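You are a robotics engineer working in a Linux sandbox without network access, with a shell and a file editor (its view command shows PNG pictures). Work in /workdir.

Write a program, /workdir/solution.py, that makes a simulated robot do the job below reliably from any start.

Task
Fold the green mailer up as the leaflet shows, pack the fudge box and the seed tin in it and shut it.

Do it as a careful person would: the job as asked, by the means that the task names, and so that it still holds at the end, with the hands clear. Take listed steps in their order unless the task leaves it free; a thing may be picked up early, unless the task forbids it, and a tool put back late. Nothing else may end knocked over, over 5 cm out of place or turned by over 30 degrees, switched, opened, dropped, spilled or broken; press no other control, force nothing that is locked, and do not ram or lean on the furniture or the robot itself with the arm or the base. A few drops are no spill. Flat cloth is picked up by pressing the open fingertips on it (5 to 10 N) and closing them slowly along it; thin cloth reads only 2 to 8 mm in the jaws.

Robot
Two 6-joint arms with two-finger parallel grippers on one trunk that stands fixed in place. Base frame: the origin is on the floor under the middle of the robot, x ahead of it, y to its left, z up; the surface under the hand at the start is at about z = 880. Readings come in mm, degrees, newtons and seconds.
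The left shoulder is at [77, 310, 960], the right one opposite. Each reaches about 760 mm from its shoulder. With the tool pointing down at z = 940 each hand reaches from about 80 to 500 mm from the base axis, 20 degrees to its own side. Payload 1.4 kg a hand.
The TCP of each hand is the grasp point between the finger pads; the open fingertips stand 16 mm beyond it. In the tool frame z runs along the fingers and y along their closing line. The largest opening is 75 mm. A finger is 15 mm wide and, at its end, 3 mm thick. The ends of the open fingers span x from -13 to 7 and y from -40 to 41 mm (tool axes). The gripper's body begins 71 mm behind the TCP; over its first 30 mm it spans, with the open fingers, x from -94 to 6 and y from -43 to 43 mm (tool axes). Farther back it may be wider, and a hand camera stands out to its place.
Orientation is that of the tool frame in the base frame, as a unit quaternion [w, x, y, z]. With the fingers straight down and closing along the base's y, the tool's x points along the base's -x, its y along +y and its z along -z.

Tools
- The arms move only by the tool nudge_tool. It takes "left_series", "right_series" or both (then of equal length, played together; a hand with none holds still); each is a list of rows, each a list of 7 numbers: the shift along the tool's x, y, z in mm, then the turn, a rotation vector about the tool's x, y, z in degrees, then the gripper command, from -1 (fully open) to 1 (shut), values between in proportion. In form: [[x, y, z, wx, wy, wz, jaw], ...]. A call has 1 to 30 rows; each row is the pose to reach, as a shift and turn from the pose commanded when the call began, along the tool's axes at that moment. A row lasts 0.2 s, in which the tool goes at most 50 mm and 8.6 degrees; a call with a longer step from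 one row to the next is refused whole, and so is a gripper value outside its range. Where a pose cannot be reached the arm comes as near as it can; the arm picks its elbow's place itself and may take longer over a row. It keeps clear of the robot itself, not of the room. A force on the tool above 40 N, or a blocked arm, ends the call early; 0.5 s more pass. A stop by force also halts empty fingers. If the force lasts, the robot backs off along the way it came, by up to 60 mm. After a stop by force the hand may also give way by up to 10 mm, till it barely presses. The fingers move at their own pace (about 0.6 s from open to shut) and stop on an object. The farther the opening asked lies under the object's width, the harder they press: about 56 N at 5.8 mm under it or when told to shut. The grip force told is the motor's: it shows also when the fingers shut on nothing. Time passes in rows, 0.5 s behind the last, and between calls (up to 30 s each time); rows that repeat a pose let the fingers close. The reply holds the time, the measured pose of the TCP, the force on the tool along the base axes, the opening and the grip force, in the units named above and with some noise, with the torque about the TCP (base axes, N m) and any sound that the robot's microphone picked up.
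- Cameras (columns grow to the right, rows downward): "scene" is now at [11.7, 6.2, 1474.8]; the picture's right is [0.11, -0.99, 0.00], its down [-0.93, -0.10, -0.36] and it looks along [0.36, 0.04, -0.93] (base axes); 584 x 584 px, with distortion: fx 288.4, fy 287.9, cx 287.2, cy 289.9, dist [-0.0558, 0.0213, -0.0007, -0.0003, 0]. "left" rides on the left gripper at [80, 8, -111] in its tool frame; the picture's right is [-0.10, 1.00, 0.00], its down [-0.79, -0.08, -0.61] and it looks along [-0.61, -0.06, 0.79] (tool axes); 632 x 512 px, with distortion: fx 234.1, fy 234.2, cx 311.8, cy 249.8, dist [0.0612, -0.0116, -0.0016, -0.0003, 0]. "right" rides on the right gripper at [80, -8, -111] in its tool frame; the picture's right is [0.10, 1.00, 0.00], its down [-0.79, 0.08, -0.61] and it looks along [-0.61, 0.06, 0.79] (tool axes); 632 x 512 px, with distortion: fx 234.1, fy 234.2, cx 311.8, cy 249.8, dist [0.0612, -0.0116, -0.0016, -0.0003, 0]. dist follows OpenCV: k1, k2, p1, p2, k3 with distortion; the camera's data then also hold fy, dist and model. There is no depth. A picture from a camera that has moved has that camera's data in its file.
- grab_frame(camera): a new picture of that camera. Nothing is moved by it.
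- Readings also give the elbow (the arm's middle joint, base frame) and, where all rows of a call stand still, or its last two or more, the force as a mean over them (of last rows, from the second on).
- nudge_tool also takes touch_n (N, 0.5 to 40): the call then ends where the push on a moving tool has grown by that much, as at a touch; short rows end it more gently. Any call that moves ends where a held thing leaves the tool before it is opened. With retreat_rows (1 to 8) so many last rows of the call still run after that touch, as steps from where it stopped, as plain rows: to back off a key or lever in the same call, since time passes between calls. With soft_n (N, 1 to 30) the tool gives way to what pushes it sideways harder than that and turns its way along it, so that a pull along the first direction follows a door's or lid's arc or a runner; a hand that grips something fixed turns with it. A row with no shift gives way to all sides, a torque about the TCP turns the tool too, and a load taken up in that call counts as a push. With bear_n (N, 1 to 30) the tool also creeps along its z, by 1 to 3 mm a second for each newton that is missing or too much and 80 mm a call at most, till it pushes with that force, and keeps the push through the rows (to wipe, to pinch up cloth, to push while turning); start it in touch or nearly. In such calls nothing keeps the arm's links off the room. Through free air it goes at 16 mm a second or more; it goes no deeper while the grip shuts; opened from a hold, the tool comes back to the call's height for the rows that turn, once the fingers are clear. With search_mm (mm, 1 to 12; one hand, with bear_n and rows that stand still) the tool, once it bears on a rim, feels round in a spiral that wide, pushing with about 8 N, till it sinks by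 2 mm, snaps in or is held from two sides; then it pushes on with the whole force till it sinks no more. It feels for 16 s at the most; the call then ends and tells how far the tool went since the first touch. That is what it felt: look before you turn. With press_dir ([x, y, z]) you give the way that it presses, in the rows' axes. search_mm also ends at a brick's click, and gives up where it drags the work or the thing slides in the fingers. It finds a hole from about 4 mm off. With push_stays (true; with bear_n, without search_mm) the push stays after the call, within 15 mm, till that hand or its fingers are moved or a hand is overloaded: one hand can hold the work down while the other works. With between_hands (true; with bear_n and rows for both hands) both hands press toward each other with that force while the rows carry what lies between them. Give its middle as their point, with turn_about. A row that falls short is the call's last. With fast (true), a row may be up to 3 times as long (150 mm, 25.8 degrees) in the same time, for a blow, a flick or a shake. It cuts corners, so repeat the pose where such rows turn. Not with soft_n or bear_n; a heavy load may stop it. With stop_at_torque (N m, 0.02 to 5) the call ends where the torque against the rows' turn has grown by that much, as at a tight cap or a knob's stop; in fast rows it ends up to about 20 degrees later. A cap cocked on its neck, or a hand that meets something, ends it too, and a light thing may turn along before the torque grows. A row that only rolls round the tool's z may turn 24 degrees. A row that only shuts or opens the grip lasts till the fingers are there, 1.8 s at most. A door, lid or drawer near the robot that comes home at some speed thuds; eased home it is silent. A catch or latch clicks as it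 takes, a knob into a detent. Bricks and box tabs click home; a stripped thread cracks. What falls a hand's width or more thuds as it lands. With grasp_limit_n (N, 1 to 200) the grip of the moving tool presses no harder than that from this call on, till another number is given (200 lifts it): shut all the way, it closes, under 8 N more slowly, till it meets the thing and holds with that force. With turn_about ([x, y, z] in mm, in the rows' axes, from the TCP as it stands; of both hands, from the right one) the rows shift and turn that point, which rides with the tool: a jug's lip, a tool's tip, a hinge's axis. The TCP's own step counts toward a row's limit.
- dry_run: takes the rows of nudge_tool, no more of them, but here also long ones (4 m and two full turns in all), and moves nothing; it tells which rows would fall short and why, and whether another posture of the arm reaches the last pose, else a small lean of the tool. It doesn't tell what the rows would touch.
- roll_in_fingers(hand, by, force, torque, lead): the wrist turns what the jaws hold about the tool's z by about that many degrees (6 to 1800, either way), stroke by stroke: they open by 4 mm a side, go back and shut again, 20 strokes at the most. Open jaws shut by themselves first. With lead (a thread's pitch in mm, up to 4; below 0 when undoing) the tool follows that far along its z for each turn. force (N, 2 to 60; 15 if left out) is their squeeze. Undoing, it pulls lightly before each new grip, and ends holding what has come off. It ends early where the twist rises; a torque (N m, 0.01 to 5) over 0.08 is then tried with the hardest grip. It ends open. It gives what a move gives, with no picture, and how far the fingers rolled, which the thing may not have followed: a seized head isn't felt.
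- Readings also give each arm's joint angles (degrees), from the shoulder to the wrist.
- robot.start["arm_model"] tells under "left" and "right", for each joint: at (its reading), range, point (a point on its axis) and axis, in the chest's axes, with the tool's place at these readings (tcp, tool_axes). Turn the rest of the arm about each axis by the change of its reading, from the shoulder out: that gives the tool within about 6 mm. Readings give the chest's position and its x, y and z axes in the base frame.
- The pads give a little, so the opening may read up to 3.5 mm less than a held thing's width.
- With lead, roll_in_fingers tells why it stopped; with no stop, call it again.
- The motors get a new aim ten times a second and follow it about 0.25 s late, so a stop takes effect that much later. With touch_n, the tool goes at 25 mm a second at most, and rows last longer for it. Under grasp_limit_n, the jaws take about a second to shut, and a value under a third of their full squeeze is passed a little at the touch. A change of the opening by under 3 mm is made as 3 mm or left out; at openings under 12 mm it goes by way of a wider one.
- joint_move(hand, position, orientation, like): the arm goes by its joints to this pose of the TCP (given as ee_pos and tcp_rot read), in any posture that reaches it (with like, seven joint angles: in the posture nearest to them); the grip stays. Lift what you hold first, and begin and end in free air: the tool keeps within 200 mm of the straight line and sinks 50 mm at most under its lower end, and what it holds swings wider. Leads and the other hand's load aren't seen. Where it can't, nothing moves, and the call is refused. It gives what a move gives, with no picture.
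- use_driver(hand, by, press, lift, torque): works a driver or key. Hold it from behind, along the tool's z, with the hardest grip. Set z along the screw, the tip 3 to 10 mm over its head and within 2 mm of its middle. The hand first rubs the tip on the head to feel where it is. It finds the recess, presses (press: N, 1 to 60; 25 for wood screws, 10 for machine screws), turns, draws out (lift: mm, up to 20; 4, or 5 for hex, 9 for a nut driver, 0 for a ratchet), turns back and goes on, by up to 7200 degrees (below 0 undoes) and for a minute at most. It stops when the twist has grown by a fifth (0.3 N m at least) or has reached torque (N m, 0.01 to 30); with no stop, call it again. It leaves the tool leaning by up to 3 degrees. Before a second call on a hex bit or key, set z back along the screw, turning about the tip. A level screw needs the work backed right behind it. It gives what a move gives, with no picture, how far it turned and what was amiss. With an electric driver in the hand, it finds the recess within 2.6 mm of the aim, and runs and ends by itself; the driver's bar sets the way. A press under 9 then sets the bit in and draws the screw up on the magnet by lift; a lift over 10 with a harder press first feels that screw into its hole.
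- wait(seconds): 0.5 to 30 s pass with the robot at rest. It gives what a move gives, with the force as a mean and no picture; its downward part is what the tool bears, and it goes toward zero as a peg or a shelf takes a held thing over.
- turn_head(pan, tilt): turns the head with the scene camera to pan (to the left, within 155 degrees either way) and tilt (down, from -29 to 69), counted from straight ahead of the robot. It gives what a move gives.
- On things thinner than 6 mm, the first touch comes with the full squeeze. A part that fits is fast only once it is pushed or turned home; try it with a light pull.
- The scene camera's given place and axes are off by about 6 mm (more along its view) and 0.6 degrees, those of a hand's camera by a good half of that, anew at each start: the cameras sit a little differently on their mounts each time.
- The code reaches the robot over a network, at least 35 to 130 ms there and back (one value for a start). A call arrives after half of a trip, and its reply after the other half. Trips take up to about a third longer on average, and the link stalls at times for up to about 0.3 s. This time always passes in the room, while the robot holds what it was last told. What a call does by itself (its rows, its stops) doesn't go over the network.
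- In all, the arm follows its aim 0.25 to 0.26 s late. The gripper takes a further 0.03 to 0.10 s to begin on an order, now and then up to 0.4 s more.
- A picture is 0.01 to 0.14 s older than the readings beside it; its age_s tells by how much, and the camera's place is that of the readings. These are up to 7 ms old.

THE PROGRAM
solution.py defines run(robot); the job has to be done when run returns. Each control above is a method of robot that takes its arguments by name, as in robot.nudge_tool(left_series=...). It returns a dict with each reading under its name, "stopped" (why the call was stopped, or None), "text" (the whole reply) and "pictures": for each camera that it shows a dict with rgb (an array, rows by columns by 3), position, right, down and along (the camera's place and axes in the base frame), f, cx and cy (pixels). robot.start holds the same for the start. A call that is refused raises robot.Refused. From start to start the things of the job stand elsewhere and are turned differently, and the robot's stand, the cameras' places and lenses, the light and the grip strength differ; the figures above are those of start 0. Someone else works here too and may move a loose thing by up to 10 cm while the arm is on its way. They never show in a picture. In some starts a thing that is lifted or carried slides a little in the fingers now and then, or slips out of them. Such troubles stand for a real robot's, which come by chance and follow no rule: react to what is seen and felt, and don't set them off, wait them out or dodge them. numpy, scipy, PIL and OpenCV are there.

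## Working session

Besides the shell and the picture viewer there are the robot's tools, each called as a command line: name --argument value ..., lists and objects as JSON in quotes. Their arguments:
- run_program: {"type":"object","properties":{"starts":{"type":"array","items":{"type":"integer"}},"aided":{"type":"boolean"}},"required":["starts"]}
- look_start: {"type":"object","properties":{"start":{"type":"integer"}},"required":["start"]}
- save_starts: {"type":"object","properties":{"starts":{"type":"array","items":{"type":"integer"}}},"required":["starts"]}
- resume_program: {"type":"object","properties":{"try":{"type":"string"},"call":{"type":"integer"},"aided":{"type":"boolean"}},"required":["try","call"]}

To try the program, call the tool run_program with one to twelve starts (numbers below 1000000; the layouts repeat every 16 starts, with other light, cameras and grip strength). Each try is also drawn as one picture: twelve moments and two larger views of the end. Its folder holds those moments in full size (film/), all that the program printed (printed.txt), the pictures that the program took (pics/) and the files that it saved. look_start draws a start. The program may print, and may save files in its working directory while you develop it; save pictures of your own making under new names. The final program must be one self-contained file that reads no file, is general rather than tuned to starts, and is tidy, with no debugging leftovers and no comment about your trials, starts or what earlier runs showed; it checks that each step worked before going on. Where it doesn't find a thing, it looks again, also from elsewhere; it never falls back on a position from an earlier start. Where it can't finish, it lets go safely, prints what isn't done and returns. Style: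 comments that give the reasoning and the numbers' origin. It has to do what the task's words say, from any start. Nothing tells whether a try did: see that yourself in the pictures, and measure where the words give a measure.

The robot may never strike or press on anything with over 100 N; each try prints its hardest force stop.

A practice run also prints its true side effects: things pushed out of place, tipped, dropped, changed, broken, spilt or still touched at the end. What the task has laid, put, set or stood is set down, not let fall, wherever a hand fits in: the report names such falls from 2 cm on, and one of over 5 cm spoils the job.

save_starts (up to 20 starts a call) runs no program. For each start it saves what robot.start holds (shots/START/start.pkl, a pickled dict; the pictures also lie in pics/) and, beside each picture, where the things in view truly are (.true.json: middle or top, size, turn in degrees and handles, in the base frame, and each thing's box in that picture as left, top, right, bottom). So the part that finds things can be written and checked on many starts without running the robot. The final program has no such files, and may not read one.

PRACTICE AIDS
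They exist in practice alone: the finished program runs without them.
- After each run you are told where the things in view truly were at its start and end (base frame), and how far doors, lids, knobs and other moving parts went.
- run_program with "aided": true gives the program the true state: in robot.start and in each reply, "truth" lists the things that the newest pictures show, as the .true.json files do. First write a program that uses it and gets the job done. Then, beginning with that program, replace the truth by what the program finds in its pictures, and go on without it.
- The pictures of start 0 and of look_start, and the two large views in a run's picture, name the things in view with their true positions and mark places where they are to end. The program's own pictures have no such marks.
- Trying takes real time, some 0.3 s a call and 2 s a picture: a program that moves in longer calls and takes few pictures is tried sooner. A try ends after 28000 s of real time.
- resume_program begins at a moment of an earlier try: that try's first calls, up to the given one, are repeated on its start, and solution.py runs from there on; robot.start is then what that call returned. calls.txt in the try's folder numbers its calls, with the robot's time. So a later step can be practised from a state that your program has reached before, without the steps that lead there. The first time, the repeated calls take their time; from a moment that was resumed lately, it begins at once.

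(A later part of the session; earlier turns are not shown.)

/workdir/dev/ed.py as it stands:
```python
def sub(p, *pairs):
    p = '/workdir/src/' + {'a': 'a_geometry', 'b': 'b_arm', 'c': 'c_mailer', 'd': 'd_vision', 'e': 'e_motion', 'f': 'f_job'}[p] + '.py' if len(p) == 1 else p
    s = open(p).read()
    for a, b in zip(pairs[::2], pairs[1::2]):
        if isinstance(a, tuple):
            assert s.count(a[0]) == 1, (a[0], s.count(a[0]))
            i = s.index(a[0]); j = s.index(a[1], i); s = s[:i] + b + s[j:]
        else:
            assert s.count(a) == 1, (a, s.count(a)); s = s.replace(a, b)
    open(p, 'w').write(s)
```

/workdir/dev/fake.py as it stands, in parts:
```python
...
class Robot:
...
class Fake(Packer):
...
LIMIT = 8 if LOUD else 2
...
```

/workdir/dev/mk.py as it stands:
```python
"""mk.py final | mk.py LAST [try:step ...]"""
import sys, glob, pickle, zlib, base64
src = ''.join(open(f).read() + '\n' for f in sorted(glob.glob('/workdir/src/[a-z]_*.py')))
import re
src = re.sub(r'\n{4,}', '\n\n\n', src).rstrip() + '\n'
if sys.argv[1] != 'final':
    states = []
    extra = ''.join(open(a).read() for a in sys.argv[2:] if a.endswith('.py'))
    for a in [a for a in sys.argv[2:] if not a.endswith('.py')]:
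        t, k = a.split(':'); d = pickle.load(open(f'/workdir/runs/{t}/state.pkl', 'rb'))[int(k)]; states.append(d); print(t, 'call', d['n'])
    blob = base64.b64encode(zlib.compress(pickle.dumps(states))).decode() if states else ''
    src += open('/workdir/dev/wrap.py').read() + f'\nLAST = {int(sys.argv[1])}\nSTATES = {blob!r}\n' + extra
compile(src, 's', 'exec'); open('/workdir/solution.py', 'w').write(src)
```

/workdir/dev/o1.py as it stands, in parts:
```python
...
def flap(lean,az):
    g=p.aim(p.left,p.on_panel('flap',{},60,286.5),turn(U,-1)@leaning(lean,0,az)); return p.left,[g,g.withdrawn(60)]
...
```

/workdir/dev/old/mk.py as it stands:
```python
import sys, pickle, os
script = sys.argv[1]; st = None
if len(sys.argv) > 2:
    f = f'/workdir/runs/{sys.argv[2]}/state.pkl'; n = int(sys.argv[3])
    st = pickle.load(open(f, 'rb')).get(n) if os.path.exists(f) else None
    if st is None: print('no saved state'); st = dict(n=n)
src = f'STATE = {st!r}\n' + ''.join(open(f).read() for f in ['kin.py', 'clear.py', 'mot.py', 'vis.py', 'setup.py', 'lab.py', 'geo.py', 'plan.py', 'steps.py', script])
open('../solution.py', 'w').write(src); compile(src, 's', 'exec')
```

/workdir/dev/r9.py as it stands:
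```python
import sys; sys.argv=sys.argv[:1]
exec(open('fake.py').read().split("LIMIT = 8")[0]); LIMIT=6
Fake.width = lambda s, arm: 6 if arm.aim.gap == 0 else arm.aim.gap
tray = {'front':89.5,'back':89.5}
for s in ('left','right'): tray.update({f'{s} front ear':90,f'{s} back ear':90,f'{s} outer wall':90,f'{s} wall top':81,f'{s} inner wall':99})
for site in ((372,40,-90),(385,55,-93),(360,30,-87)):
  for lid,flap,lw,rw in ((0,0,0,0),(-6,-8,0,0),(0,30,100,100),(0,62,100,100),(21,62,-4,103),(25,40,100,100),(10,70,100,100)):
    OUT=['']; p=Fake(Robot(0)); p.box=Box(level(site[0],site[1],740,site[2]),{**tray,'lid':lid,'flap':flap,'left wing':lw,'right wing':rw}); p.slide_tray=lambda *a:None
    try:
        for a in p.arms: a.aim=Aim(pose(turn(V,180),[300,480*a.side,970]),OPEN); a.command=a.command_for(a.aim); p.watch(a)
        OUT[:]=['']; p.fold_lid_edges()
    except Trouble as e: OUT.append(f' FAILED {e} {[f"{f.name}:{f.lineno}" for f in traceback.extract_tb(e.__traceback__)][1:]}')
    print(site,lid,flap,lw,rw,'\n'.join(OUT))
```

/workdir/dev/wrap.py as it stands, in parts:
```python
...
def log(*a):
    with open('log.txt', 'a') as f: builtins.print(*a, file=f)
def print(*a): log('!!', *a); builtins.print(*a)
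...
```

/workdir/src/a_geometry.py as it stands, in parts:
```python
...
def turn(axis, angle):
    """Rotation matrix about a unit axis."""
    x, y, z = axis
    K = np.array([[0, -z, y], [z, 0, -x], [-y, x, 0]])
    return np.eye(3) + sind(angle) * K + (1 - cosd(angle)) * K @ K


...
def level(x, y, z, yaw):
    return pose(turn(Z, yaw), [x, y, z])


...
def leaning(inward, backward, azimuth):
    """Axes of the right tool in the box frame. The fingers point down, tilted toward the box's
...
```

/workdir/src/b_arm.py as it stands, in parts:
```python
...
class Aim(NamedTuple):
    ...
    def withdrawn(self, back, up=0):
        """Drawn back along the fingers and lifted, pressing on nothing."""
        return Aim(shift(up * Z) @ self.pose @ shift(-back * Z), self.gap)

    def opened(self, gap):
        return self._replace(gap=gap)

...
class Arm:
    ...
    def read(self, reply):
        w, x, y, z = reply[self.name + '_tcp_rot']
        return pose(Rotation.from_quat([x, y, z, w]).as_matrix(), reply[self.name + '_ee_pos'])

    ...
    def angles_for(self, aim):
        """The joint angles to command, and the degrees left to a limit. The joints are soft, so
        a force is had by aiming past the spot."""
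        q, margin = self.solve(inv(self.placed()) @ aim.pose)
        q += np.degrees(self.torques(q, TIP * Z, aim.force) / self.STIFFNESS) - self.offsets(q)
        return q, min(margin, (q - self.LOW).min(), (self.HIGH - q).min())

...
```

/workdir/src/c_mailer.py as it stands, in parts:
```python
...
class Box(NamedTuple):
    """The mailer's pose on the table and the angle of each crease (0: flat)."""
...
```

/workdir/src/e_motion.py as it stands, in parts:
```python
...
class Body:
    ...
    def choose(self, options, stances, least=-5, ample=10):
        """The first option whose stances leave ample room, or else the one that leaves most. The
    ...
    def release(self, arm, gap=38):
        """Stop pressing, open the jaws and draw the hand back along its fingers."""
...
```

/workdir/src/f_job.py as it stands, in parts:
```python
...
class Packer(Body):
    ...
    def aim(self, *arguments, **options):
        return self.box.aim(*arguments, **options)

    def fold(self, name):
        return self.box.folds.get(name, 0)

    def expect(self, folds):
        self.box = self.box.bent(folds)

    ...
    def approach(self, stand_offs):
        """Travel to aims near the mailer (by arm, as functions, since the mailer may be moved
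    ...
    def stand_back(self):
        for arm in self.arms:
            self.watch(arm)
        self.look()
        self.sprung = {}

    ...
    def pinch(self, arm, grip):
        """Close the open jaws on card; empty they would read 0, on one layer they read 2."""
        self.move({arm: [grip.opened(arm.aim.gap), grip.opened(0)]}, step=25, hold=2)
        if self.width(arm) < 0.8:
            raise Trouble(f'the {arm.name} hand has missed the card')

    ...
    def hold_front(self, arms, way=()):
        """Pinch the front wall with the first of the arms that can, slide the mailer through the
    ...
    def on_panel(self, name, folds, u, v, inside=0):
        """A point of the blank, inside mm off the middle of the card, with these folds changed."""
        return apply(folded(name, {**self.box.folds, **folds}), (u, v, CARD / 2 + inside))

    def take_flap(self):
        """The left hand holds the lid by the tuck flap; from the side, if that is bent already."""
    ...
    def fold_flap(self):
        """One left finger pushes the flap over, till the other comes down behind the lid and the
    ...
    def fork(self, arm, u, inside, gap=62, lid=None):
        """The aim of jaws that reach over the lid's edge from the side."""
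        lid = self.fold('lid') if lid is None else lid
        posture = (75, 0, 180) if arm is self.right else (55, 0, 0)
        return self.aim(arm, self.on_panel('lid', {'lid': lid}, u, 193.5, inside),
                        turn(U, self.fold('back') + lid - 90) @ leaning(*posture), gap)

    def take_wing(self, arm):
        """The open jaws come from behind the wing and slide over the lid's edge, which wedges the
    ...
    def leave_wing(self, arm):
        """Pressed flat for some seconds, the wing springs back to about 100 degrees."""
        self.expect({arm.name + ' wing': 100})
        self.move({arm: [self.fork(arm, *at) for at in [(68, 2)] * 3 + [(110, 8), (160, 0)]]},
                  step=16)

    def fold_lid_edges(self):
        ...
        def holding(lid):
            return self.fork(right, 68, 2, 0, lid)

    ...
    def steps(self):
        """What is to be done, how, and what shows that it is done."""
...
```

```bash
cd /workdir/dev; export OMP_NUM_THREADS=1 OPENBLAS_NUM_THREADS=1; cat > e_.py <<'EOF'
from ed import sub
sub('f', ('    def take_flap(self):', '    def fold_flap(self):'), '''    def take_flap(self):
        """The left hand holds the lid by the tuck flap."""
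        def grip(lean):
            tilt = self.fold('back') + self.fold('lid') + self.fold('flap') - 90
            return self.aim(self.left, self.on_panel('flap', {}, 60, 286.5),
                            turn(U, max(tilt, -3)) @ leaning(lean, 0, 0))

        lean = self.choose((50, 65), lambda lean: [{self.left: grip(lean).withdrawn(60)}], ample=0)
        self.approach({self.left: lambda: grip(lean).withdrawn(60).opened(50)})
        self.pinch(self.left, grip(lean))

''', '''        self.take_flap()
        self.take_wing(right)
''', '''        if self.fold('right wing') < 60:
            self.take_flap()
        else:  # left from an earlier go, it takes only a sideways push
            self.hold_front([left])
        self.take_wing(right)
''')
EOF
python3 e_.py; sed -i 's/(10,70,100,100)/(25,70,100,100)/' r9.py; python3 r9.py
cat > x1.py <<'EOF'

def experiment(p):
    take, leave = p.take_wing, p.leave_wing
    p.take_wing = lambda arm: take(arm) if arm is p.right else None
    p.leave_wing = lambda arm: leave(arm) if arm is p.right else None
    p.fold_lid_edges(); p.stand_back(); del p.take_wing, p.leave_wing
    log('== second go')
    for step in p.steps()[9:]: p.step(*step)
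EOF
python3 mk.py 10 090_start117:9
```

```text
(372, 40, -90) 0 0 0 0 
(372, 40, -90) -6 -8 0 0 
(372, 40, -90) 0 30 100 100 
(372, 40, -90) 0 62 100 100 
(372, 40, -90) 21 62 -4 103 
(372, 40, -90) 25 40 100 100 
(372, 40, -90) 25 70 100 100 
(385, 55, -93) 0 0 0 0 
   travel:184<approach:40<take_wing:777 {'ljoint': 4}
(385, 55, -93) -6 -8 0 0 
   travel:184<approach:40<take_flap:736 {'ljoint': 2}
 FAILED the left hand cannot reach ['fold_lid_edges:809', 'take_wing:777', 'approach:40', 'travel:174', 'command_for:130']
(385, 55, -93) 0 30 100 100 
   travel:184<approach:40<take_wing:777 {'ljoint': 4}
(385, 55, -93) 0 62 100 100 
   travel:184<approach:40<take_wing:777 {'ljoint': 4}
(385, 55, -93) 21 62 -4 103 
(385, 55, -93) 25 40 100 100 
(385, 55, -93) 25 70 100 100 
(360, 30, -87) 0 0 0 0 
(360, 30, -87) -6 -8 0 0 
(360, 30, -87) 0 30 100 100 
(360, 30, -87) 0 62 100 100 
(360, 30, -87) 21 62 -4 103 
(360, 30, -87) 25 40 100 100 
(360, 30, -87) 25 70 100 100 
090_start117 call 305
```

```bash
cd /workdir/dev; export OMP_NUM_THREADS=1 OPENBLAS_NUM_THREADS=1; cat > r10.py <<'EOF'
import sys; sys.argv=sys.argv[:1]
exec(open('fake.py').read().split("LIMIT = 8")[0]); LIMIT=6
tray = {'front':89.5,'back':89.5}
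for site in ((372,43,-90),(376,46,-92),(385,55,-93),(360,30,-87)):
  for lid in (3,0,-6):
    OUT=['']; p=Fake(Robot(0)); p.box=Box(level(site[0],site[1],740,site[2]),{**tray,'lid':lid})
    print(site,lid,[[round(a.angles_for(p.fork(a,u,-b))[1]) for b in (48,56,68) for u in (180,140)] for a in p.arms], p.left.angles_for(p.fork(p.left,180,-56))[0].round())
EOF
python3 r10.py
```

```text
(372, 43, -90) 3 [[22, 32, 21, 31, 19, 29], [13, 14, 13, 14, 13, 14]] [-13.  54.  75.  67.  36.  68.]
(372, 43, -90) 0 [[18, 28, 17, 27, 15, 25], [13, 13, 13, 13, 13, 13]] [-13.  56.  71.  71.  37.  69.]
(372, 43, -90) -6 [[11, 20, 9, 18, 6, 16], [13, 13, 13, 13, 13, 13]] [-12.  62.  62.  79.  38.  70.]
(376, 46, -92) 3 [[17, 27, 15, 25, 13, 23], [13, 14, 13, 14, 13, 14]] [-12.  58.  67.  73.  37.  66.]
(376, 46, -92) 0 [[13, 22, 11, 21, 9, 19], [13, 14, 13, 14, 13, 14]] [-12.  61.  63.  77.  37.  67.]
(376, 46, -92) -6 [[4, 14, 2, 12, -1, 9], [13, 13, 13, 13, 13, 13]] [-12.  67.  52.  86.  39.  68.]
(385, 55, -93) 3 [[11, 21, 9, 19, 6, 17], [13, 15, 13, 15, 13, 15]] [-13.  63.  58.  79.  37.  64.]
(385, 55, -93) 0 [[6, 16, 4, 15, 1, 12], [13, 15, 13, 15, 13, 15]] [-12.  66.  52.  84.  38.  65.]
(385, 55, -93) -6 [[-3, 7, -6, 5, -16, 1], [13, 14, 13, 14, 13, 14]] [-12.  74.  38.  94.  39.  66.]
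(360, 30, -87) 3 [[33, 33, 32, 33, 30, 33], [12, 13, 12, 13, 13, 13]] [-13.  46.  90.  56.  36.  73.]
(360, 30, -87) 0 [[29, 33, 28, 33, 26, 33], [13, 13, 13, 13, 13, 13]] [-13.  48.  86.  60.  36.  74.]
(360, 30, -87) -6 [[22, 31, 20, 30, 19, 28], [11, 12, 9, 12, 7, 12]] [-12.  53.  79.  68.  37.  75.]
```

resume_program --try "090_start117" --call 305 --aided true

```text
start 117: the program ran to its end; ended at 559 s after 72 calls; force stops 0; side effects: none; picture: runs/091_start117/film.png
truly, at the start (base frame, mm): green mailer middle [310.0, 138.0, 741.0], turned -79.0 degrees; fudge box middle [300.0, -295.0, 759.0], turned 153.0 degrees; green mailer inside top [314.0, 138.0, 743.0], turned -79.0 degrees; seed tin middle [350.0, -209.0, 758.0], turned 146.0 degrees; gift board middle [325.0, -252.0, 744.0], turned 150.0 degrees; green mailer right inner wall middle [352.0, -70.0, 741.0], turned to 0.0 degrees (shut 90.0, open 0.0); green mailer right wall top middle [345.0, -36.0, 741.0], turned to 0.0 degrees (shut 90.0, open 0.0); green mailer front wall middle [213.0, 118.0, 741.0], turned to 0.0 degrees (shut 90.0, open 0.0); green mailer right outer wall middle [338.0, -1.0, 741.0], turned to 0.0 degrees (shut 90.0, open 0.0); green mailer right front ear middle [241.0, -14.0, 741.0], turned to -0.0 degrees (shut 90.0, open 0.0); green mailer right back ear middle [433.0, 25.0, 741.0], turned to 0.0 degrees (shut 90.0, open 0.0); green mailer left front ear middle [187.0, 250.0, 741.0], turned to -0.0 degrees (shut 90.0, open 0.0); green mailer back wall middle [407.0, 157.0, 741.0], turned to -0.0 degrees (shut 90.0, open 0.0); green mailer left outer wall middle [282.0, 276.0, 741.0], turned to 0.0 degrees (shut 90.0, open 0.0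); green mailer left wall top middle [275.0, 311.0, 741.0], turned to 0.0 degrees (shut 90.0, open 0.0); green mailer left back ear middle [379.0, 289.0, 741.0], turned to 0.0 degrees (shut 90.0, open 0.0)
truly, at the end (base frame, mm): green mailer middle [372.0, 52.0, 741.0], turned -95.0 degrees; green mailer left wall top middle [382.0, 157.0, 807.0], turned to 80.6 degrees (shut 90.0, open 0.0); green mailer right wall top middle [363.0, -52.0, 807.0], turned to 81.9 degrees (shut 90.0, open 0.0); green mailer left outer wall middle [382.0, 160.0, 774.0], turned to 89.7 degrees (shut 90.0, open 0.0); green mailer left inner wall middle [381.0, 153.0, 776.0], turned to 98.7 degrees (shut 90.0, open 0.0); green mailer right outer wall middle [363.0, -56.0, 774.0], turned to 89.6 degrees (shut 90.0, open 0.0); green mailer right inner wall middle [364.0, -49.0, 775.0], turned to 97.4 degrees (shut 90.0, open 0.0); green mailer right lid wing middle [364.0, -39.0, 780.0], turned to 103.2 degrees (shut 90.0, open 0.0); gift board middle [325.0, -252.0, 744.0], turned 150.0 degrees; green mailer lid middle [373.0, 52.0, 804.0], turned to 90.9 degrees (shut 90.0, open 0.0); green mailer front wall middle [306.0, 58.0, 774.0], turned to 89.2 degrees (shut 90.0, open 0.0); green mailer tuck flap middle [309.0, 58.0, 773.0], turned to 88.7 degrees (shut 90.0, open 0.0); green mailer back wall middle [438.0, 47.0, 774.0], turned to 91.2 degrees (shut 90.0, open 0.0); sponge middle [535.0, -555.0, 896.0]; green mailer leaflet middle [832.0, -28.0, 873.0], turned -81.0 degrees
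truly, parts that move: green mailer right inner wall turns from 90 (shut) to 0 (open) degrees: 0 at the start, 0 to 107.4 on the way, 97.4 at the end; green mailer right wall top turns from 90 (shut) to 0 (open) degrees: 0 at the start, -0.6 to 99.3 on the way, 81.9 at the end; green mailer front wall turns from 90 (shut) to 0 (open) degrees: 0 at the start, 0 to 154.6 on the way, 89.2 at the end; green mailer right outer wall turns from 90 (shut) to 0 (open) degrees: 0 at the start, -0.1 to 91 on the way, 89.6 at the end; green mailer right front ear turns from 90 (shut) to 0 (open) degrees: -0 at the start, -56.8 to 157.4 on the way, 89.6 at the end; green mailer right back ear turns from 90 (shut) to 0 (open) degrees: 0 at the start, -1.4 to 161.9 on the way, 89.6 at the end; green mailer left front ear turns from 90 (shut) to 0 (open) degrees: -0 at the start, -56.8 to 172 on the way, 89.6 at the end; green mailer back wall turns from 90 (shut) to 0 (open) degrees: -0 at the start, -0 to 91.2 on the way, 91.2 at the end
```

```bash
cd /workdir/dev; cp old/final_079.py ../solution.py; ./L 091_start117 9 11 200 | sed -E 's/ (L|R)(F|B)E=[0-9\/]+//g; s/ (L|R)(OW|WT|IW)=[0-9\/]+//g' | head -40
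```

```text
== 9 fold wings and flap in from call 305 t=446
   look 310 approach moved[-0.9 -0.  -0.2] err[-0.7 -0.2  0.2]
[311 457] slide_tray:1192<fold_lid_edges l[-174 -12 44] d[0 0 -2] F[-12 -1 10] w74.7 r[50 16 45] d[0 1 -3] F[9 4 6] w74.7 M[376 102 741]-83
[312 459] slide_tray:1196<fold_lid_edges l[-117 -2 44] d[4 2 -2] F[-15 -4 12] w74.7 r[110 0 45] d[3 0 -3] F[5 3 3] w74.7 M[373 45 741]-90
[313 460] slide_tray:1198<fold_lid_edges l[-138 -1 41] d[0 1 1] F[0 0 -1] w75.1 r[137 1 41] d[1 -1 1] F[-1 4 -2] w75.1 M[373 43 741]-90
   look 318 stand_back moved[-3.1 -0.2  0.4] err[-0.1 -1.2  0.4] FR=90/89 BA=88/89 LI=1/-1 FL=-1/-1 LW=-5/-4 
   look 322 approach moved[-0.3 -0.  -0.4] err[-0.4 -1.2 -0. ]
[323 475] pinch:1078<take_flap l[-60 71 222] d[0 0 -1] F[0 2 1] w2.2/54
   look 327 approach moved[-0.1 -0.6  0.3] err[-0.5 -1.8  0.2]
[328 479] take_wing:1702<fold_lid_edges r[104 67 126] d[-4 -7 2] F[3 6 0] w61.8 M[368 46 741]-91 RW=78
[329 480] take_wing:1704<fold_lid_edges r[70 60 128] d[-2 0 1] F[2 0 2] w62.2 M[368 46 742]-91 RW=131
[330 481] take_wing:1705<fold_lid_edges r[69 63 128] d[-1 2 1] F[2 -5 1] w5.5/54 M[371 45 742]-91 RW=172
[331 483] release:921<fold_lid_edges l[-74 72 283] d[-1 0 1] F[1 -1 -3] w38.1 M[371 46 742]-91
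   look 335 approach moved[-3.  -1.1 -1.4] err[-0.5 -1.9 -0.2] FL=-10/-1 RW=174/172
[336 489] take_wing:1702<fold_lid_edges l[-102 57 126] d[2 -1 2] F[-3 4 -1] w62.2 M[370 46 741]-91 LW=88
[337 491] take_wing:1704<fold_lid_edges l[-70 54 125] d[2 2 3] F[-3 3 -2] w62.2 M[370 46 742]-91 LW=124
[338 492] take_wing:1705<fold_lid_edges l[-70 62 127] d[2 0 1] F[-2 -2 2] w5.9/54 M[369 46 742]-90 LW=172
[339 496] fold_lid_edges:1734 l[-70 62 127] d[2 0 1] F[-2 -2 2] w5.9/54 M[369 45 742]-90
[340 498] leave_wing:1714<fold_lid_edges l[-160 68 131] d[0 -1 -2] F[3 -4 1] w61.8 M[370 47 742]-91 LW=100
[342 504] fold_flap:1678<fold_lid_edges l[-20 122 244] d[0 0 1] F[0 7 2] w57.7
[343 506] fold_flap:1683<fold_lid_edges l[-20 92 250] d[0 2 2] F[-1 8 2] w57.4 r[70 76 129] d[-1 -8 -1] F[0 0 -3] w5.5/54 M[385 48 742]-91 LI=3 FL=13
[344 506] fold_flap:1683<fold_lid_edges l[-19 77 245] d[0 -2 1] F[0 7 4] w57.4 r[70 75 129] d[0 -7 -1] F[1 -4 -2] w5.5/54 FL=25
[345 507] fold_flap:1683<fold_lid_edges l[-20 63 233] d[0 -3 2] F[0 7 3] w57.4 r[70 75 128] d[0 -6 0] F[1 -1 0] w5.5/54 M[384 47 742]-91 FL=48
[346 508] fold_flap:1683<fold_lid_edges l[-21 50 204] d[2 -1 4] F[-1 2 5] w57.7 r[69 72 128] d[0 -3 0] F[1 1 0] w5.5/54 M[382 49 742]-92 FL=86
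[347 510] fold_flap:1683<fold_lid_edges l[-21 49 190] d[2 -1 3] F[0 0 5] w53.6 r[70 72 128] d[0 -4 1] F[-1 0 0] w5.5/54 M[382 49 741]-92 FL=102
[348 510] fold_flap:1683<fold_lid_edges l[-21 53 183] d[2 -5 0] F[0 -1 6] w44.8 r[70 72 128] d[0 -3 0] F[-1 1 -1] w5.5/54 M[381 49 741]-92 FL=114
[349 512] fold_flap:1686<fold_lid_edges l[-21 52 183] d[2 -5 0] F[0 -1 5] w44.8
[350 515] fold_flap:1687<fold_lid_edges l[-19 47 271] d[0 0 1] F[0 1 -2] w61.8 M[380 49 742]-92 LI=0 FL=62
[351 519] fold_lid_edges:1741 r[69 21 107] d[-1 -2 -2] F[0 2 4] w5.5/54 M[378 50 744]-94/1 BA=91 LI=47
[352 521] fold_lid_edges:1743 r[68 42 122] d[0 -1 0] F[-2 2 0] w5.5/54 M[377 51 742]-94 LI=23
[353 524] leave_wing:1714<fold_lid_edges r[161 43 122] d[-1 -1 1] F[-2 -1 -4] w62.2 M[378 52 741]-94 LI=21 RW=104
   look 358 stand_back moved[-5.8  6.9 -2.2] err[-0.1 -0.9  0.6] BA=90/91 LI=23/21 FL=62/62 LW=100/100 RW=104/104
== 10 shut the lid from call 358 t=527
   look 363 approach moved[-1.7  0.3  0. ] err[-1.8 -0.7  0.6]
[364 538] shut:1792 l[0 -7 173] d[0 1 0] F[-2 -2 1] w74.7 r[26 72 41] d[-1 -1 1] F[-2 8 -3] w0.0/38 M[376 52 741]-94
[365 541] shut:1793 l[2 -53 141] d[-2 -7 -1] F[1 4 1] w74.7 LI=47
[366 542] shut:1795 l[2 -47 117] d[-2 2 -2] F[1 3 4] w68.8 M[373 52 741]-94 LI=56 FL=65
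[367 544] shut:1799 l[1 -38 118] d[-1 1 -1] F[1 2 2] w61.0 r[26 68 41] d[-1 3 1] F[-2 5 -2] w0.0/37 M[372 52 741]-94 FL=82
[368 545] shut:1799 l[0 -35 105] d[0 1 0] F[1 -1 3] w49.6 r[25 68 42] d[0 3 0] F[0 3 0] w0.0/37 M[373 52 741]-94 LI=61 FL=110
[369 546] shut:1799 l[-1 -40 89] d[1 1 0] F[-1 -3 4] w49.6 r[25 68 42] d[0 3 0] F[1 2 0] w0.0/37 LI=70
```

```bash
cd /workdir/dev; python3 mk.py 10 090_start117:9 x1.py
```

```text
090_start117 call 305
```

resume_program --try "090_start117" --call 305 --aided true

```text
start 117: the program ran to its end; ended at 644 s after 138 calls; force stops 0; side effects: none; picture: runs/092_start117/film.png
truly, at the start (base frame, mm): green mailer middle [310.0, 138.0, 741.0], turned -79.0 degrees; fudge box middle [300.0, -295.0, 759.0], turned 153.0 degrees; green mailer inside top [314.0, 138.0, 743.0], turned -79.0 degrees; seed tin middle [350.0, -209.0, 758.0], turned 146.0 degrees; gift board middle [325.0, -252.0, 744.0], turned 150.0 degrees; green mailer right inner wall middle [352.0, -70.0, 741.0], turned to 0.0 degrees (shut 90.0, open 0.0); green mailer right wall top middle [345.0, -36.0, 741.0], turned to 0.0 degrees (shut 90.0, open 0.0); green mailer front wall middle [213.0, 118.0, 741.0], turned to 0.0 degrees (shut 90.0, open 0.0); green mailer right outer wall middle [338.0, -1.0, 741.0], turned to 0.0 degrees (shut 90.0, open 0.0); green mailer right front ear middle [241.0, -14.0, 741.0], turned to -0.0 degrees (shut 90.0, open 0.0); green mailer right back ear middle [433.0, 25.0, 741.0], turned to 0.0 degrees (shut 90.0, open 0.0); green mailer left front ear middle [187.0, 250.0, 741.0], turned to -0.0 degrees (shut 90.0, open 0.0); green mailer back wall middle [407.0, 157.0, 741.0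], turned to -0.0 degrees (shut 90.0, open 0.0); green mailer left outer wall middle [282.0, 276.0, 741.0], turned to 0.0 degrees (shut 90.0, open 0.0); green mailer left wall top middle [275.0, 311.0, 741.0], turned to 0.0 degrees (shut 90.0, open 0.0); green mailer left back ear middle [379.0, 289.0, 741.0], turned to 0.0 degrees (shut 90.0, open 0.0)
truly, at the end (base frame, mm): green mailer middle [384.0, 33.0, 741.0], turned -97.0 degrees; green mailer left wall top middle [396.0, 137.0, 806.0], turned to 94.4 degrees (shut 90.0, open 0.0); green mailer right wall top middle [371.0, -72.0, 807.0], turned to 82.3 degrees (shut 90.0, open 0.0); green mailer left outer wall middle [396.0, 140.0, 774.0], turned to 89.6 degrees (shut 90.0, open 0.0); green mailer right outer wall middle [371.0, -75.0, 774.0], turned to 89.6 degrees (shut 90.0, open 0.0); green mailer left lid wing middle [394.0, 125.0, 780.0], turned to 99.5 degrees (shut 90.0, open 0.0); green mailer left inner wall middle [395.0, 133.0, 774.0], turned to 84.9 degrees (shut 90.0, open 0.0); green mailer right inner wall middle [372.0, -68.0, 775.0], turned to 97.0 degrees (shut 90.0, open 0.0); green mailer right lid wing middle [373.0, -58.0, 780.0], turned to 103.2 degrees (shut 90.0, open 0.0); gift board middle [321.0, -264.0, 744.0], turned 152.0 degrees; green mailer lid middle [384.0, 33.0, 804.0], turned to 90.9 degrees (shut 90.0, open 0.0); green mailer front wall middle [317.0, 40.0, 774.0], turned to 89.2 degrees (shut 90.0, open 0.0); green mailer tuck flap middle [320.0, 40.0, 773.0], turned to 88.8 degrees (shut 90.0, open 0.0); green mailer back wall middle [449.0, 25.0, 774.0], turned to 91.2 degrees (shut 90.0, open 0.0); sponge middle [535.0, -555.0, 896.0]; green mailer leaflet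 middle [832.0, -28.0, 873.0], turned -81.0 degrees
truly, parts that move: green mailer right inner wall turns from 90 (shut) to 0 (open) degrees: 0 at the start, 0 to 97.6 on the way, 97 at the end; green mailer right wall top turns from 90 (shut) to 0 (open) degrees: 0 at the start, 0 to 82.3 on the way, 82.3 at the end; green mailer front wall turns from 90 (shut) to 0 (open) degrees: 0 at the start, 0 to 89.5 on the way, 89.2 at the end; green mailer right outer wall turns from 90 (shut) to 0 (open) degrees: 0 at the start, 0 to 90.4 on the way, 89.6 at the end; green mailer right front ear turns from 90 (shut) to 0 (open) degrees: -0 at the start, -0 to 90.2 on the way, 89.6 at the end; green mailer right back ear turns from 90 (shut) to 0 (open) degrees: 0 at the start, 0 to 90.4 on the way, 89.6 at the end; green mailer left front ear turns from 90 (shut) to 0 (open) degrees: -0 at the start, -0 to 90.8 on the way, 89.6 at the end; green mailer back wall turns from 90 (shut) to 0 (open) degrees: -0 at the start, -0 to 91.2 on the way, 91.2 at the end
fold wings and flap in: the mailer does not lie still
```

```bash
cd /workdir/dev; cp old/final_079.py ../solution.py; r=$(ls ../runs | tail -1); sed -n '/second go/,$p' ../runs/$r/log.txt | sed -E 's/ (L|R)(F|B)E=[0-9\/]+//g; s/ (L|R)(OW|WT|IW)=[0-9\/]+//g' | cut -c1-190 | head -70
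```

```text
== second go
[351 519] travel:905<approach l[-93 -72 87] d[0 0 1] F[-2 -3 0] w40.0 M[384 24 741]-90 FL=71
   look 354 approach moved[28.   7.8  2.3] err[ 0.6 -0.5  0.5] FL=63/71 7s
[355 522] travel:905<approach l[-95 -72 88] d[2 1 0] F[-3 -3 1] w40.0 M[392 -1 741]-88
   look 358 approach moved[26.7  8.4  2.5] err[ 2.2 -0.   1. ] FL=63/72 7s
[359 524] travel:905<approach l[-96 -73 88] d[3 2 0] F[-4 -4 1] w40.0 M[403 -21 741]-86
   look 362 approach moved[19.4  9.1  0.6] err[ 1.1 -0.9 -0.4] FL=64/72 6s
!! fold wings and flap in: the mailer does not lie still
[363 525] experiment:1961 l[-116 -81 88] d[3 2 0] F[-4 -3 0] w40.0 r[132 -10 175] d[1 0 0] F[1 0 -1] w75.1
[364 527] release:921<experiment l[-142 -82 144] d[1 0 2] F[1 0 -2] w40.0 LI=23 FL=63
[365 529] release:921<experiment r[148 -12 234] d[1 1 1] F[-2 -2 -3] w75.1
[366 531] travel:905<watch l[-198 43 175] d[1 0 0] F[0 -3 0] w75.1
[367 533] travel:905<watch r[187 -50 169] d[1 0 1] F[2 3 0] w75.1
   look 370 stand_back moved[-1.9 -0.3 -0.3] err[-0.8 -1.1 -0.7] 6s
[371 536] travel:905<approach l[-154 1 62] d[2 -1 1] F[-2 1 1] w75.1 M[407 -28 741]-89 LW=7
[372 538] travel:905<approach r[153 1 63] d[0 -1 -1] F[0 -4 1] w75.1
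   look 375 approach moved[ 8.1  4.  -2.4] err[ 0.1 -0.8 -0.2] LW=-2/7 6s
[376 540] slide_tray:1192<fold_lid_edges l[-70 27 39] d[26 6 3] F[-36 -4 6] w75.1 r[184 32 48] d[-3 4 -6] F[26 -2 10] w75.1 M[419 -30 742]-96 LW=39 RW=109
[377 542] slide_tray:1196<fold_lid_edges l[-132 10 40] d[19 -10 2] F[-25 8 3] w75.1 r[121 -7 48] d[-8 7 -6] F[35 2 14] w75.1 M[391 32 742]-99 LW=41 RW=123
[378 544] slide_tray:1198<fold_lid_edges l[-141 2 41] d[3 -2 1] F[0 2 -1] w75.1 r[138 -2 41] d[0 2 1] F[0 1 -3] w75.1 M[376 27 742]-93 BA=90 LW=24 RW=104
[379 547] travel:905<watch l[-191 -40 167] d[0 1 2] F[-1 0 2] w75.1 M[375 27 742]-93 LW=19
[380 548] travel:905<watch r[200 30 173] d[-1 0 1] F[-1 0 -1] w75.1
   look 383 stand_back moved[11.4  2.6 -2.7] err[-1.6 -0.5  0.3] FR=90/90 BA=89/90 LI=24/23 FL=64/63 LW=19/19 RW=103/103 8s
[384 554] travel:905<approach l[-93 -73 87] d[0 2 1] F[-1 -3 0] w40.0 M[376 27 742]-93 LI=19
   look 387 approach moved[0.6 0.6 0.3] err[-0.9 -0.9  0.6] 6s
[388 557] pinch:1078<hold_front l[-61 -69 31] d[-1 1 -1] F[0 1 3] w2.2/54 M[374 27 742]-92
[389 558] hold_front:1165<fold_lid_edges l[-62 -69 29] d[0 1 1] F[0 0 10] w2.2/54
[390 560] travel:905<approach r[181 100 144] d[-1 0 0] F[-1 -3 1] w62.2
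   look 393 approach moved[ 0.1 -2.2  0.7] err[-0.8 -1.   0.3] 7s
[394 562] take_wing:1702<fold_lid_edges r[100 39 122] d[0 1 0] F[1 2 -2] w62.2
[395 563] take_wing:1704<fold_lid_edges r[69 38 122] d[-1 1 0] F[2 -1 0] w62.2 RW=130
[396 565] take_wing:1705<fold_lid_edges r[68 45 125] d[0 1 -1] F[1 -3 0] w6.3/54 RW=172
[397 567] release:921<fold_lid_edges l[-92 -69 86] d[1 1 2] F[-1 0 -2] w38.1 M[375 28 742]-93 FL=58
[398 571] travel:905<approach l[-180 100 143] d[0 1 0] F[0 0 1] w62.2 M[377 29 741]-94 FL=50
   look 401 approach moved[-2.2  3.7 -1.7] err[-1.  -0.3  0.5] FR=84/89 FL=64/50 RW=173/172 8s
[402 575] take_wing:1702<fold_lid_edges l[-101 39 121] d[1 -1 0] F[-3 3 -1] w62.2 LW=88
[403 576] take_wing:1704<fold_lid_edges l[-69 36 121] d[1 2 1] F[-2 0 0] w62.2 M[377 29 742]-94 LW=125
[404 578] take_wing:1705<fold_lid_edges l[-69 44 124] d[1 0 0] F[0 -2 3] w5.9/54 M[377 28 742]-94 LW=172
[405 582] fold_lid_edges:1734<counted l[-69 44 124] d[1 0 0] F[0 -3 3] w5.5/54 M[377 28 742]-93
[406 584] leave_wing:1714<fold_lid_edges l[-161 48 124] d[1 -1 1] F[3 -4 1] w61.8 M[377 28 742]-94 LW=100
[407 589] travel:905<fold_flap l[-19 70 304] d[0 0 1] F[0 1 -2] w57.7 M[377 28 741]-94
[408 590] fold_flap:1678<fold_lid_edges l[-20 60 255] d[0 2 -1] F[-1 2 2] w57.7
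[409 591] fold_flap:1683<fold_lid_edges l[-19 20 241] d[-1 13 9] F[0 3 0] w57.7 r[71 54 126] d[-3 -10 -2] F[1 -3 0] w5.9/54 M[389 27 742]-95/1
[410 592] fold_flap:1683<fold_lid_edges l[-21 2 226] d[2 14 14] F[0 3 0] w57.7 r[70 52 126] d[-2 -8 -1] F[1 2 -1] w5.9/54 M[389 27 742]-96 LI=21
[411 593] fold_flap:1683<fold_lid_edges l[-24 -3 209] d[4 9 14] F[0 3 0] w57.7 r[70 50 125] d[-1 -7 -1] F[0 -1 -3] w5.9/54 M[388 27 742]-96
[412 594] fold_flap:1683<fold_lid_edges l[-26 5 183] d[7 1 11] F[-1 0 2] w57.7 r[70 48 124] d[-1 -4 0] F[0 -1 0] w5.9/54 M[385 28 741]-95
[413 595] fold_flap:1683<fold_lid_edges l[-26 15 172] d[7 -5 7] F[0 -2 1] w53.6 r[70 48 124] d[-1 -4 0] F[1 -3 2] w5.9/54
[414 596] fold_flap:1683<fold_lid_edges l[-26 20 165] d[7 -8 5] F[0 1 1] w44.8 r[70 47 124] d[-1 -4 0] F[1 -1 1] w5.9/54
[415 598] fold_flap:1686<fold_lid_edges l[-26 20 165] d[7 -8 5] F[-1 0 2] w44.8
[416 601] fold_flap:1687<fold_lid_edges l[-19 -18 255] d[0 0 -1] F[0 4 0] w61.8 M[384 28 741]-95
[417 604] fold_lid_edges:1741<counted r[69 24 111] d[-1 -2 -1] F[1 1 2] w5.9/54 M[385 30 743]-96/1 BA=91 LI=43
[418 606] fold_lid_edges:1743<counted r[68 46 125] d[0 -2 -1] F[0 -2 -2] w5.9/54 M[386 31 742]-96 LI=20
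[419 608] leave_wing:1714<fold_lid_edges r[161 47 123] d[-1 0 2] F[-2 0 -4] w62.2 M[387 32 741]-96 RW=104
[420 611] travel:905<watch l[-189 -50 169] d[1 -1 1] F[0 1 2] w74.7
[421 613] travel:905<watch r[197 43 173] d[0 -1 1] F[0 2 0] w75.1
   look 424 stand_back moved[-3.7  9.4 -2. ] err[-1.1 -0.8  0.5] BA=90/91 LI=21/19 FL=51/50 LW=104/100 RW=102/104 7s
[425 618] travel:905<approach l[-30 -18 228] d[1 2 1] F[-2 -3 0] w74.7
[426 621] travel:905<approach r[60 103 73] d[-1 0 -2] F[1 -7 2] w0.0/37
   look 429 approach moved[-1.4  0.5  0. ] err[-2.4 -0.3  0.6] 5s
[430 623] shut:1792<counted l[0 -2 175] d[0 0 -1] F[-1 1 1] w74.7 r[25 72 41] d[0 -1 1] F[-2 6 -2] w0.0/36 M[385 33 741]-96
[431 626] shut:1793<counted l[1 -55 142] d[-1 -5 -2] F[0 2 2] w74.7 LI=48
[432 627] shut:1795<counted l[1 -46 118] d[-1 1 -3] F[0 1 3] w68.8 LI=56 FL=62
[433 628] shut:1799<counted l[1 -37 119] d[-1 0 -1] F[1 3 2] w61.0 r[25 70 41] d[0 1 1] F[-1 3 -1] w0.0/37 M[384 33 741]-96 LI=55 FL=81
[434 630] shut:1799<counted l[-1 -33 106] d[1 0 -1] F[1 -1 2] w49.2 r[25 70 41] d[0 1 1] F[1 0 0] w0.0/38 LI=60 FL=109
[435 631] shut:1799<counted l[-1 -39 90] d[1 0 -1] F[1 -2 3] w49.2 r[25 70 41] d[0 1 1] F[1 1 0] w0.0/37 LI=69
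[436 632] shut:1799<counted l[-1 -41 77] d[1 0 -1] F[0 -2 4] w49.2 r[25 71 42] d[0 0 0] F[0 3 -1] w0.0/38 M[385 33 741]-96 LI=74
[437 636] shut:1801<counted l[0 -48 67] d[0 -4 0] F[0 0 14] w54.4 M[384 33 741]-97 LI=91 FL=89
[438 639] shut:1803<counted l[-1 -53 127] d[1 1 2] F[0 0 -2] w54.8 r[60 102 66] d[-1 0 4] F[0 2 -2] w0.0/37
[439 640] travel:905<watch l[-187 -59 168] d[1 2 1] F[-1 1 -1] w74.7
[440 644] travel:905<watch r[196 48 173] d[0 0 2] F[-3 -3 1] w75.1
```

```bash
cd /workdir/dev; export OMP_NUM_THREADS=1 OPENBLAS_NUM_THREADS=1; cat > e_.py <<'EOF'
from ed import sub
sub('f', '''        if self.fold('right wing') < 60:
            self.take_flap()
        else:  # left from an earlier go, it takes only a sideways push
            self.hold_front([left])
        self.take_wing(right)
        self.release(left)
''', '''        self.take_flap()
        self.take_wing(right)
        self.release(left)
        if self.fold('lid') > 8:  # as an earlier go leaves it, and then the hands would meet
            swing(0)
''', '''            return self.fork(right, 68, 2, 0, lid)

''', '''            return self.fork(right, 68, 2, 0, lid)

        def swing(lid, hold=0):
            angles = np.linspace(self.fold('lid'), lid, 7)[1:]
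            self.move({right: [holding(angle) for angle in angles]}, hold=hold)
            self.expect({'lid': lid})

''', ("        rest = 0.6 * most - 6\n", "        self.leave_wing(right)"), '''        swing(most, hold=6)
        swing(0.6 * most - 6)
''', ("        lean = self.choose((50, 65)", "        self.approach({self.left: lambda: grip(lean)"), '''        lean = self.choose((50, 70, 30), lambda lean: [
            {self.left: grip(lean).withdrawn(back)} for back in (0, 60)], ample=2)
''')
EOF
python3 e_.py; python3 r9.py
cat > x1.py <<'EOF'

def experiment(p):
    move = p.move; n = [0]
    def weak(ways, **o):
        f = sys._getframe(1)
        if f.f_code.co_name == 'fold_flap' and f.f_locals.get('angle', 0) > 55 and len(ways) == 2: return
        return move(ways, **o)
    p.move = weak
    p.fold_lid_edges(); p.stand_back(); del p.move
    log('== second go')
    for step in p.steps()[9:]: p.step(*step)
EOF
python3 mk.py 10 090_start117:9 x1.py
```

```text
(372, 40, -90) 0 0 0 0 
(372, 40, -90) -6 -8 0 0 
(372, 40, -90) 0 30 100 100 
(372, 40, -90) 0 62 100 100 
(372, 40, -90) 21 62 -4 103 
   pinch:155<take_flap:738<fold_lid_edges:807 {'ljoint': 5}
   release:200<fold_lid_edges:809<<module>:11 {'ljoint': 5}
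(372, 40, -90) 25 40 100 100 
(372, 40, -90) 25 70 100 100 
 FAILED it is out of reach ['fold_lid_edges:807', 'take_flap:735', 'choose:111']
(385, 55, -93) 0 0 0 0 
   travel:184<approach:40<take_wing:778 {'ljoint': 4}
(385, 55, -93) -6 -8 0 0 
   travel:184<approach:40<take_flap:737 {'ljoint': 2}
 FAILED the left hand cannot reach ['fold_lid_edges:814', 'take_wing:778', 'approach:40', 'travel:174', 'command_for:130']
(385, 55, -93) 0 30 100 100 
   travel:184<approach:40<take_wing:778 {'ljoint': 4}
(385, 55, -93) 0 62 100 100 
   travel:184<approach:40<take_wing:778 {'ljoint': 4}
(385, 55, -93) 21 62 -4 103 
   travel:184<approach:40<take_flap:737 {'ljoint': 4}
   travel:184<approach:40<take_wing:778 {'ljoint': 4}
(385, 55, -93) 25 40 100 100 
   travel:184<approach:40<take_wing:778 {'ljoint': 4}
(385, 55, -93) 25 70 100 100 
 FAILED it is out of reach ['fold_lid_edges:807', 'take_flap:735', 'choose:111']
(360, 30, -87) 0 0 0 0 
(360, 30, -87) -6 -8 0 0 
(360, 30, -87) 0 30 100 100 
(360, 30, -87) 0 62 100 100 
(360, 30, -87) 21 62 -4 103 
 FAILED it is out of reach ['fold_lid_edges:807', 'take_flap:735', 'choose:111']
(360, 30, -87) 25 40 100 100 
(360, 30, -87) 25 70 100 100 
 FAILED it is out of reach ['fold_lid_edges:807', 'take_flap:735', 'choose:111']
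090_start117 call 305
```

resume_program --try "090_start117" --call 305 --aided true

```text
start 117: the program ran to its end; ended at 699 s after 164 calls; force stops 0; side effects: none; picture: runs/093_start117/film.png
truly, at the start (base frame, mm): green mailer middle [310.0, 138.0, 741.0], turned -79.0 degrees; fudge box middle [300.0, -295.0, 759.0], turned 153.0 degrees; green mailer inside top [314.0, 138.0, 743.0], turned -79.0 degrees; seed tin middle [350.0, -209.0, 758.0], turned 146.0 degrees; gift board middle [325.0, -252.0, 744.0], turned 150.0 degrees; green mailer right inner wall middle [352.0, -70.0, 741.0], turned to 0.0 degrees (shut 90.0, open 0.0); green mailer right wall top middle [345.0, -36.0, 741.0], turned to 0.0 degrees (shut 90.0, open 0.0); green mailer front wall middle [213.0, 118.0, 741.0], turned to 0.0 degrees (shut 90.0, open 0.0); green mailer right outer wall middle [338.0, -1.0, 741.0], turned to 0.0 degrees (shut 90.0, open 0.0); green mailer right front ear middle [241.0, -14.0, 741.0], turned to -0.0 degrees (shut 90.0, open 0.0); green mailer right back ear middle [433.0, 25.0, 741.0], turned to 0.0 degrees (shut 90.0, open 0.0); green mailer left front ear middle [187.0, 250.0, 741.0], turned to -0.0 degrees (shut 90.0, open 0.0); green mailer back wall middle [407.0, 157.0, 741.0], turned to -0.0 degrees (shut 90.0, open 0.0); green mailer left outer wall middle [282.0, 276.0, 741.0], turned to 0.0 degrees (shut 90.0, open 0.0); green mailer left wall top middle [275.0, 311.0, 741.0], turned to 0.0 degrees (shut 90.0, open 0.0); green mailer left back ear middle [379.0, 289.0, 741.0], turned to 0.0 degrees (shut 90.0, open 0.0)
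truly, at the end (base frame, mm): green mailer middle [383.0, 48.0, 741.0], turned -95.0 degrees; green mailer left wall top middle [392.0, 153.0, 807.0], turned to 80.9 degrees (shut 90.0, open 0.0); green mailer right wall top middle [373.0, -56.0, 807.0], turned to 82.2 degrees (shut 90.0, open 0.0); green mailer left outer wall middle [392.0, 157.0, 774.0], turned to 89.6 degrees (shut 90.0, open 0.0); green mailer left inner wall middle [392.0, 149.0, 776.0], turned to 98.4 degrees (shut 90.0, open 0.0); green mailer right outer wall middle [373.0, -60.0, 774.0], turned to 89.6 degrees (shut 90.0, open 0.0); green mailer right inner wall middle [374.0, -53.0, 775.0], turned to 97.2 degrees (shut 90.0, open 0.0); green mailer right lid wing middle [374.0, -43.0, 780.0], turned to 103.2 degrees (shut 90.0, open 0.0); gift board middle [325.0, -252.0, 744.0], turned 150.0 degrees; green mailer lid middle [383.0, 48.0, 804.0], turned to 90.9 degrees (shut 90.0, open 0.0); green mailer front wall middle [316.0, 54.0, 774.0], turned to 89.2 degrees (shut 90.0, open 0.0); green mailer tuck flap middle [319.0, 54.0, 773.0], turned to 88.8 degrees (shut 90.0, open 0.0); green mailer back wall middle [448.0, 43.0, 774.0], turned to 91.2 degrees (shut 90.0, open 0.0); sponge middle [535.0, -555.0, 896.0]; green mailer leaflet middle [832.0, -28.0, 873.0], turned -81.0 degrees
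truly, parts that move: green mailer right inner wall turns from 90 (shut) to 0 (open) degrees: 0 at the start, 0 to 97.6 on the way, 97.2 at the end; green mailer right wall top turns from 90 (shut) to 0 (open) degrees: 0 at the start, 0 to 82.2 on the way, 82.2 at the end; green mailer front wall turns from 90 (shut) to 0 (open) degrees: 0 at the start, 0 to 89.5 on the way, 89.2 at the end; green mailer right outer wall turns from 90 (shut) to 0 (open) degrees: 0 at the start, 0 to 90.4 on the way, 89.6 at the end; green mailer right front ear turns from 90 (shut) to 0 (open) degrees: -0 at the start, -0 to 90.1 on the way, 89.6 at the end; green mailer right back ear turns from 90 (shut) to 0 (open) degrees: 0 at the start, 0 to 90.1 on the way, 89.6 at the end; green mailer left front ear turns from 90 (shut) to 0 (open) degrees: -0 at the start, -0 to 90.8 on the way, 89.6 at the end; green mailer back wall turns from 90 (shut) to 0 (open) degrees: -0 at the start, -0 to 91.2 on the way, 91.2 at the end
```

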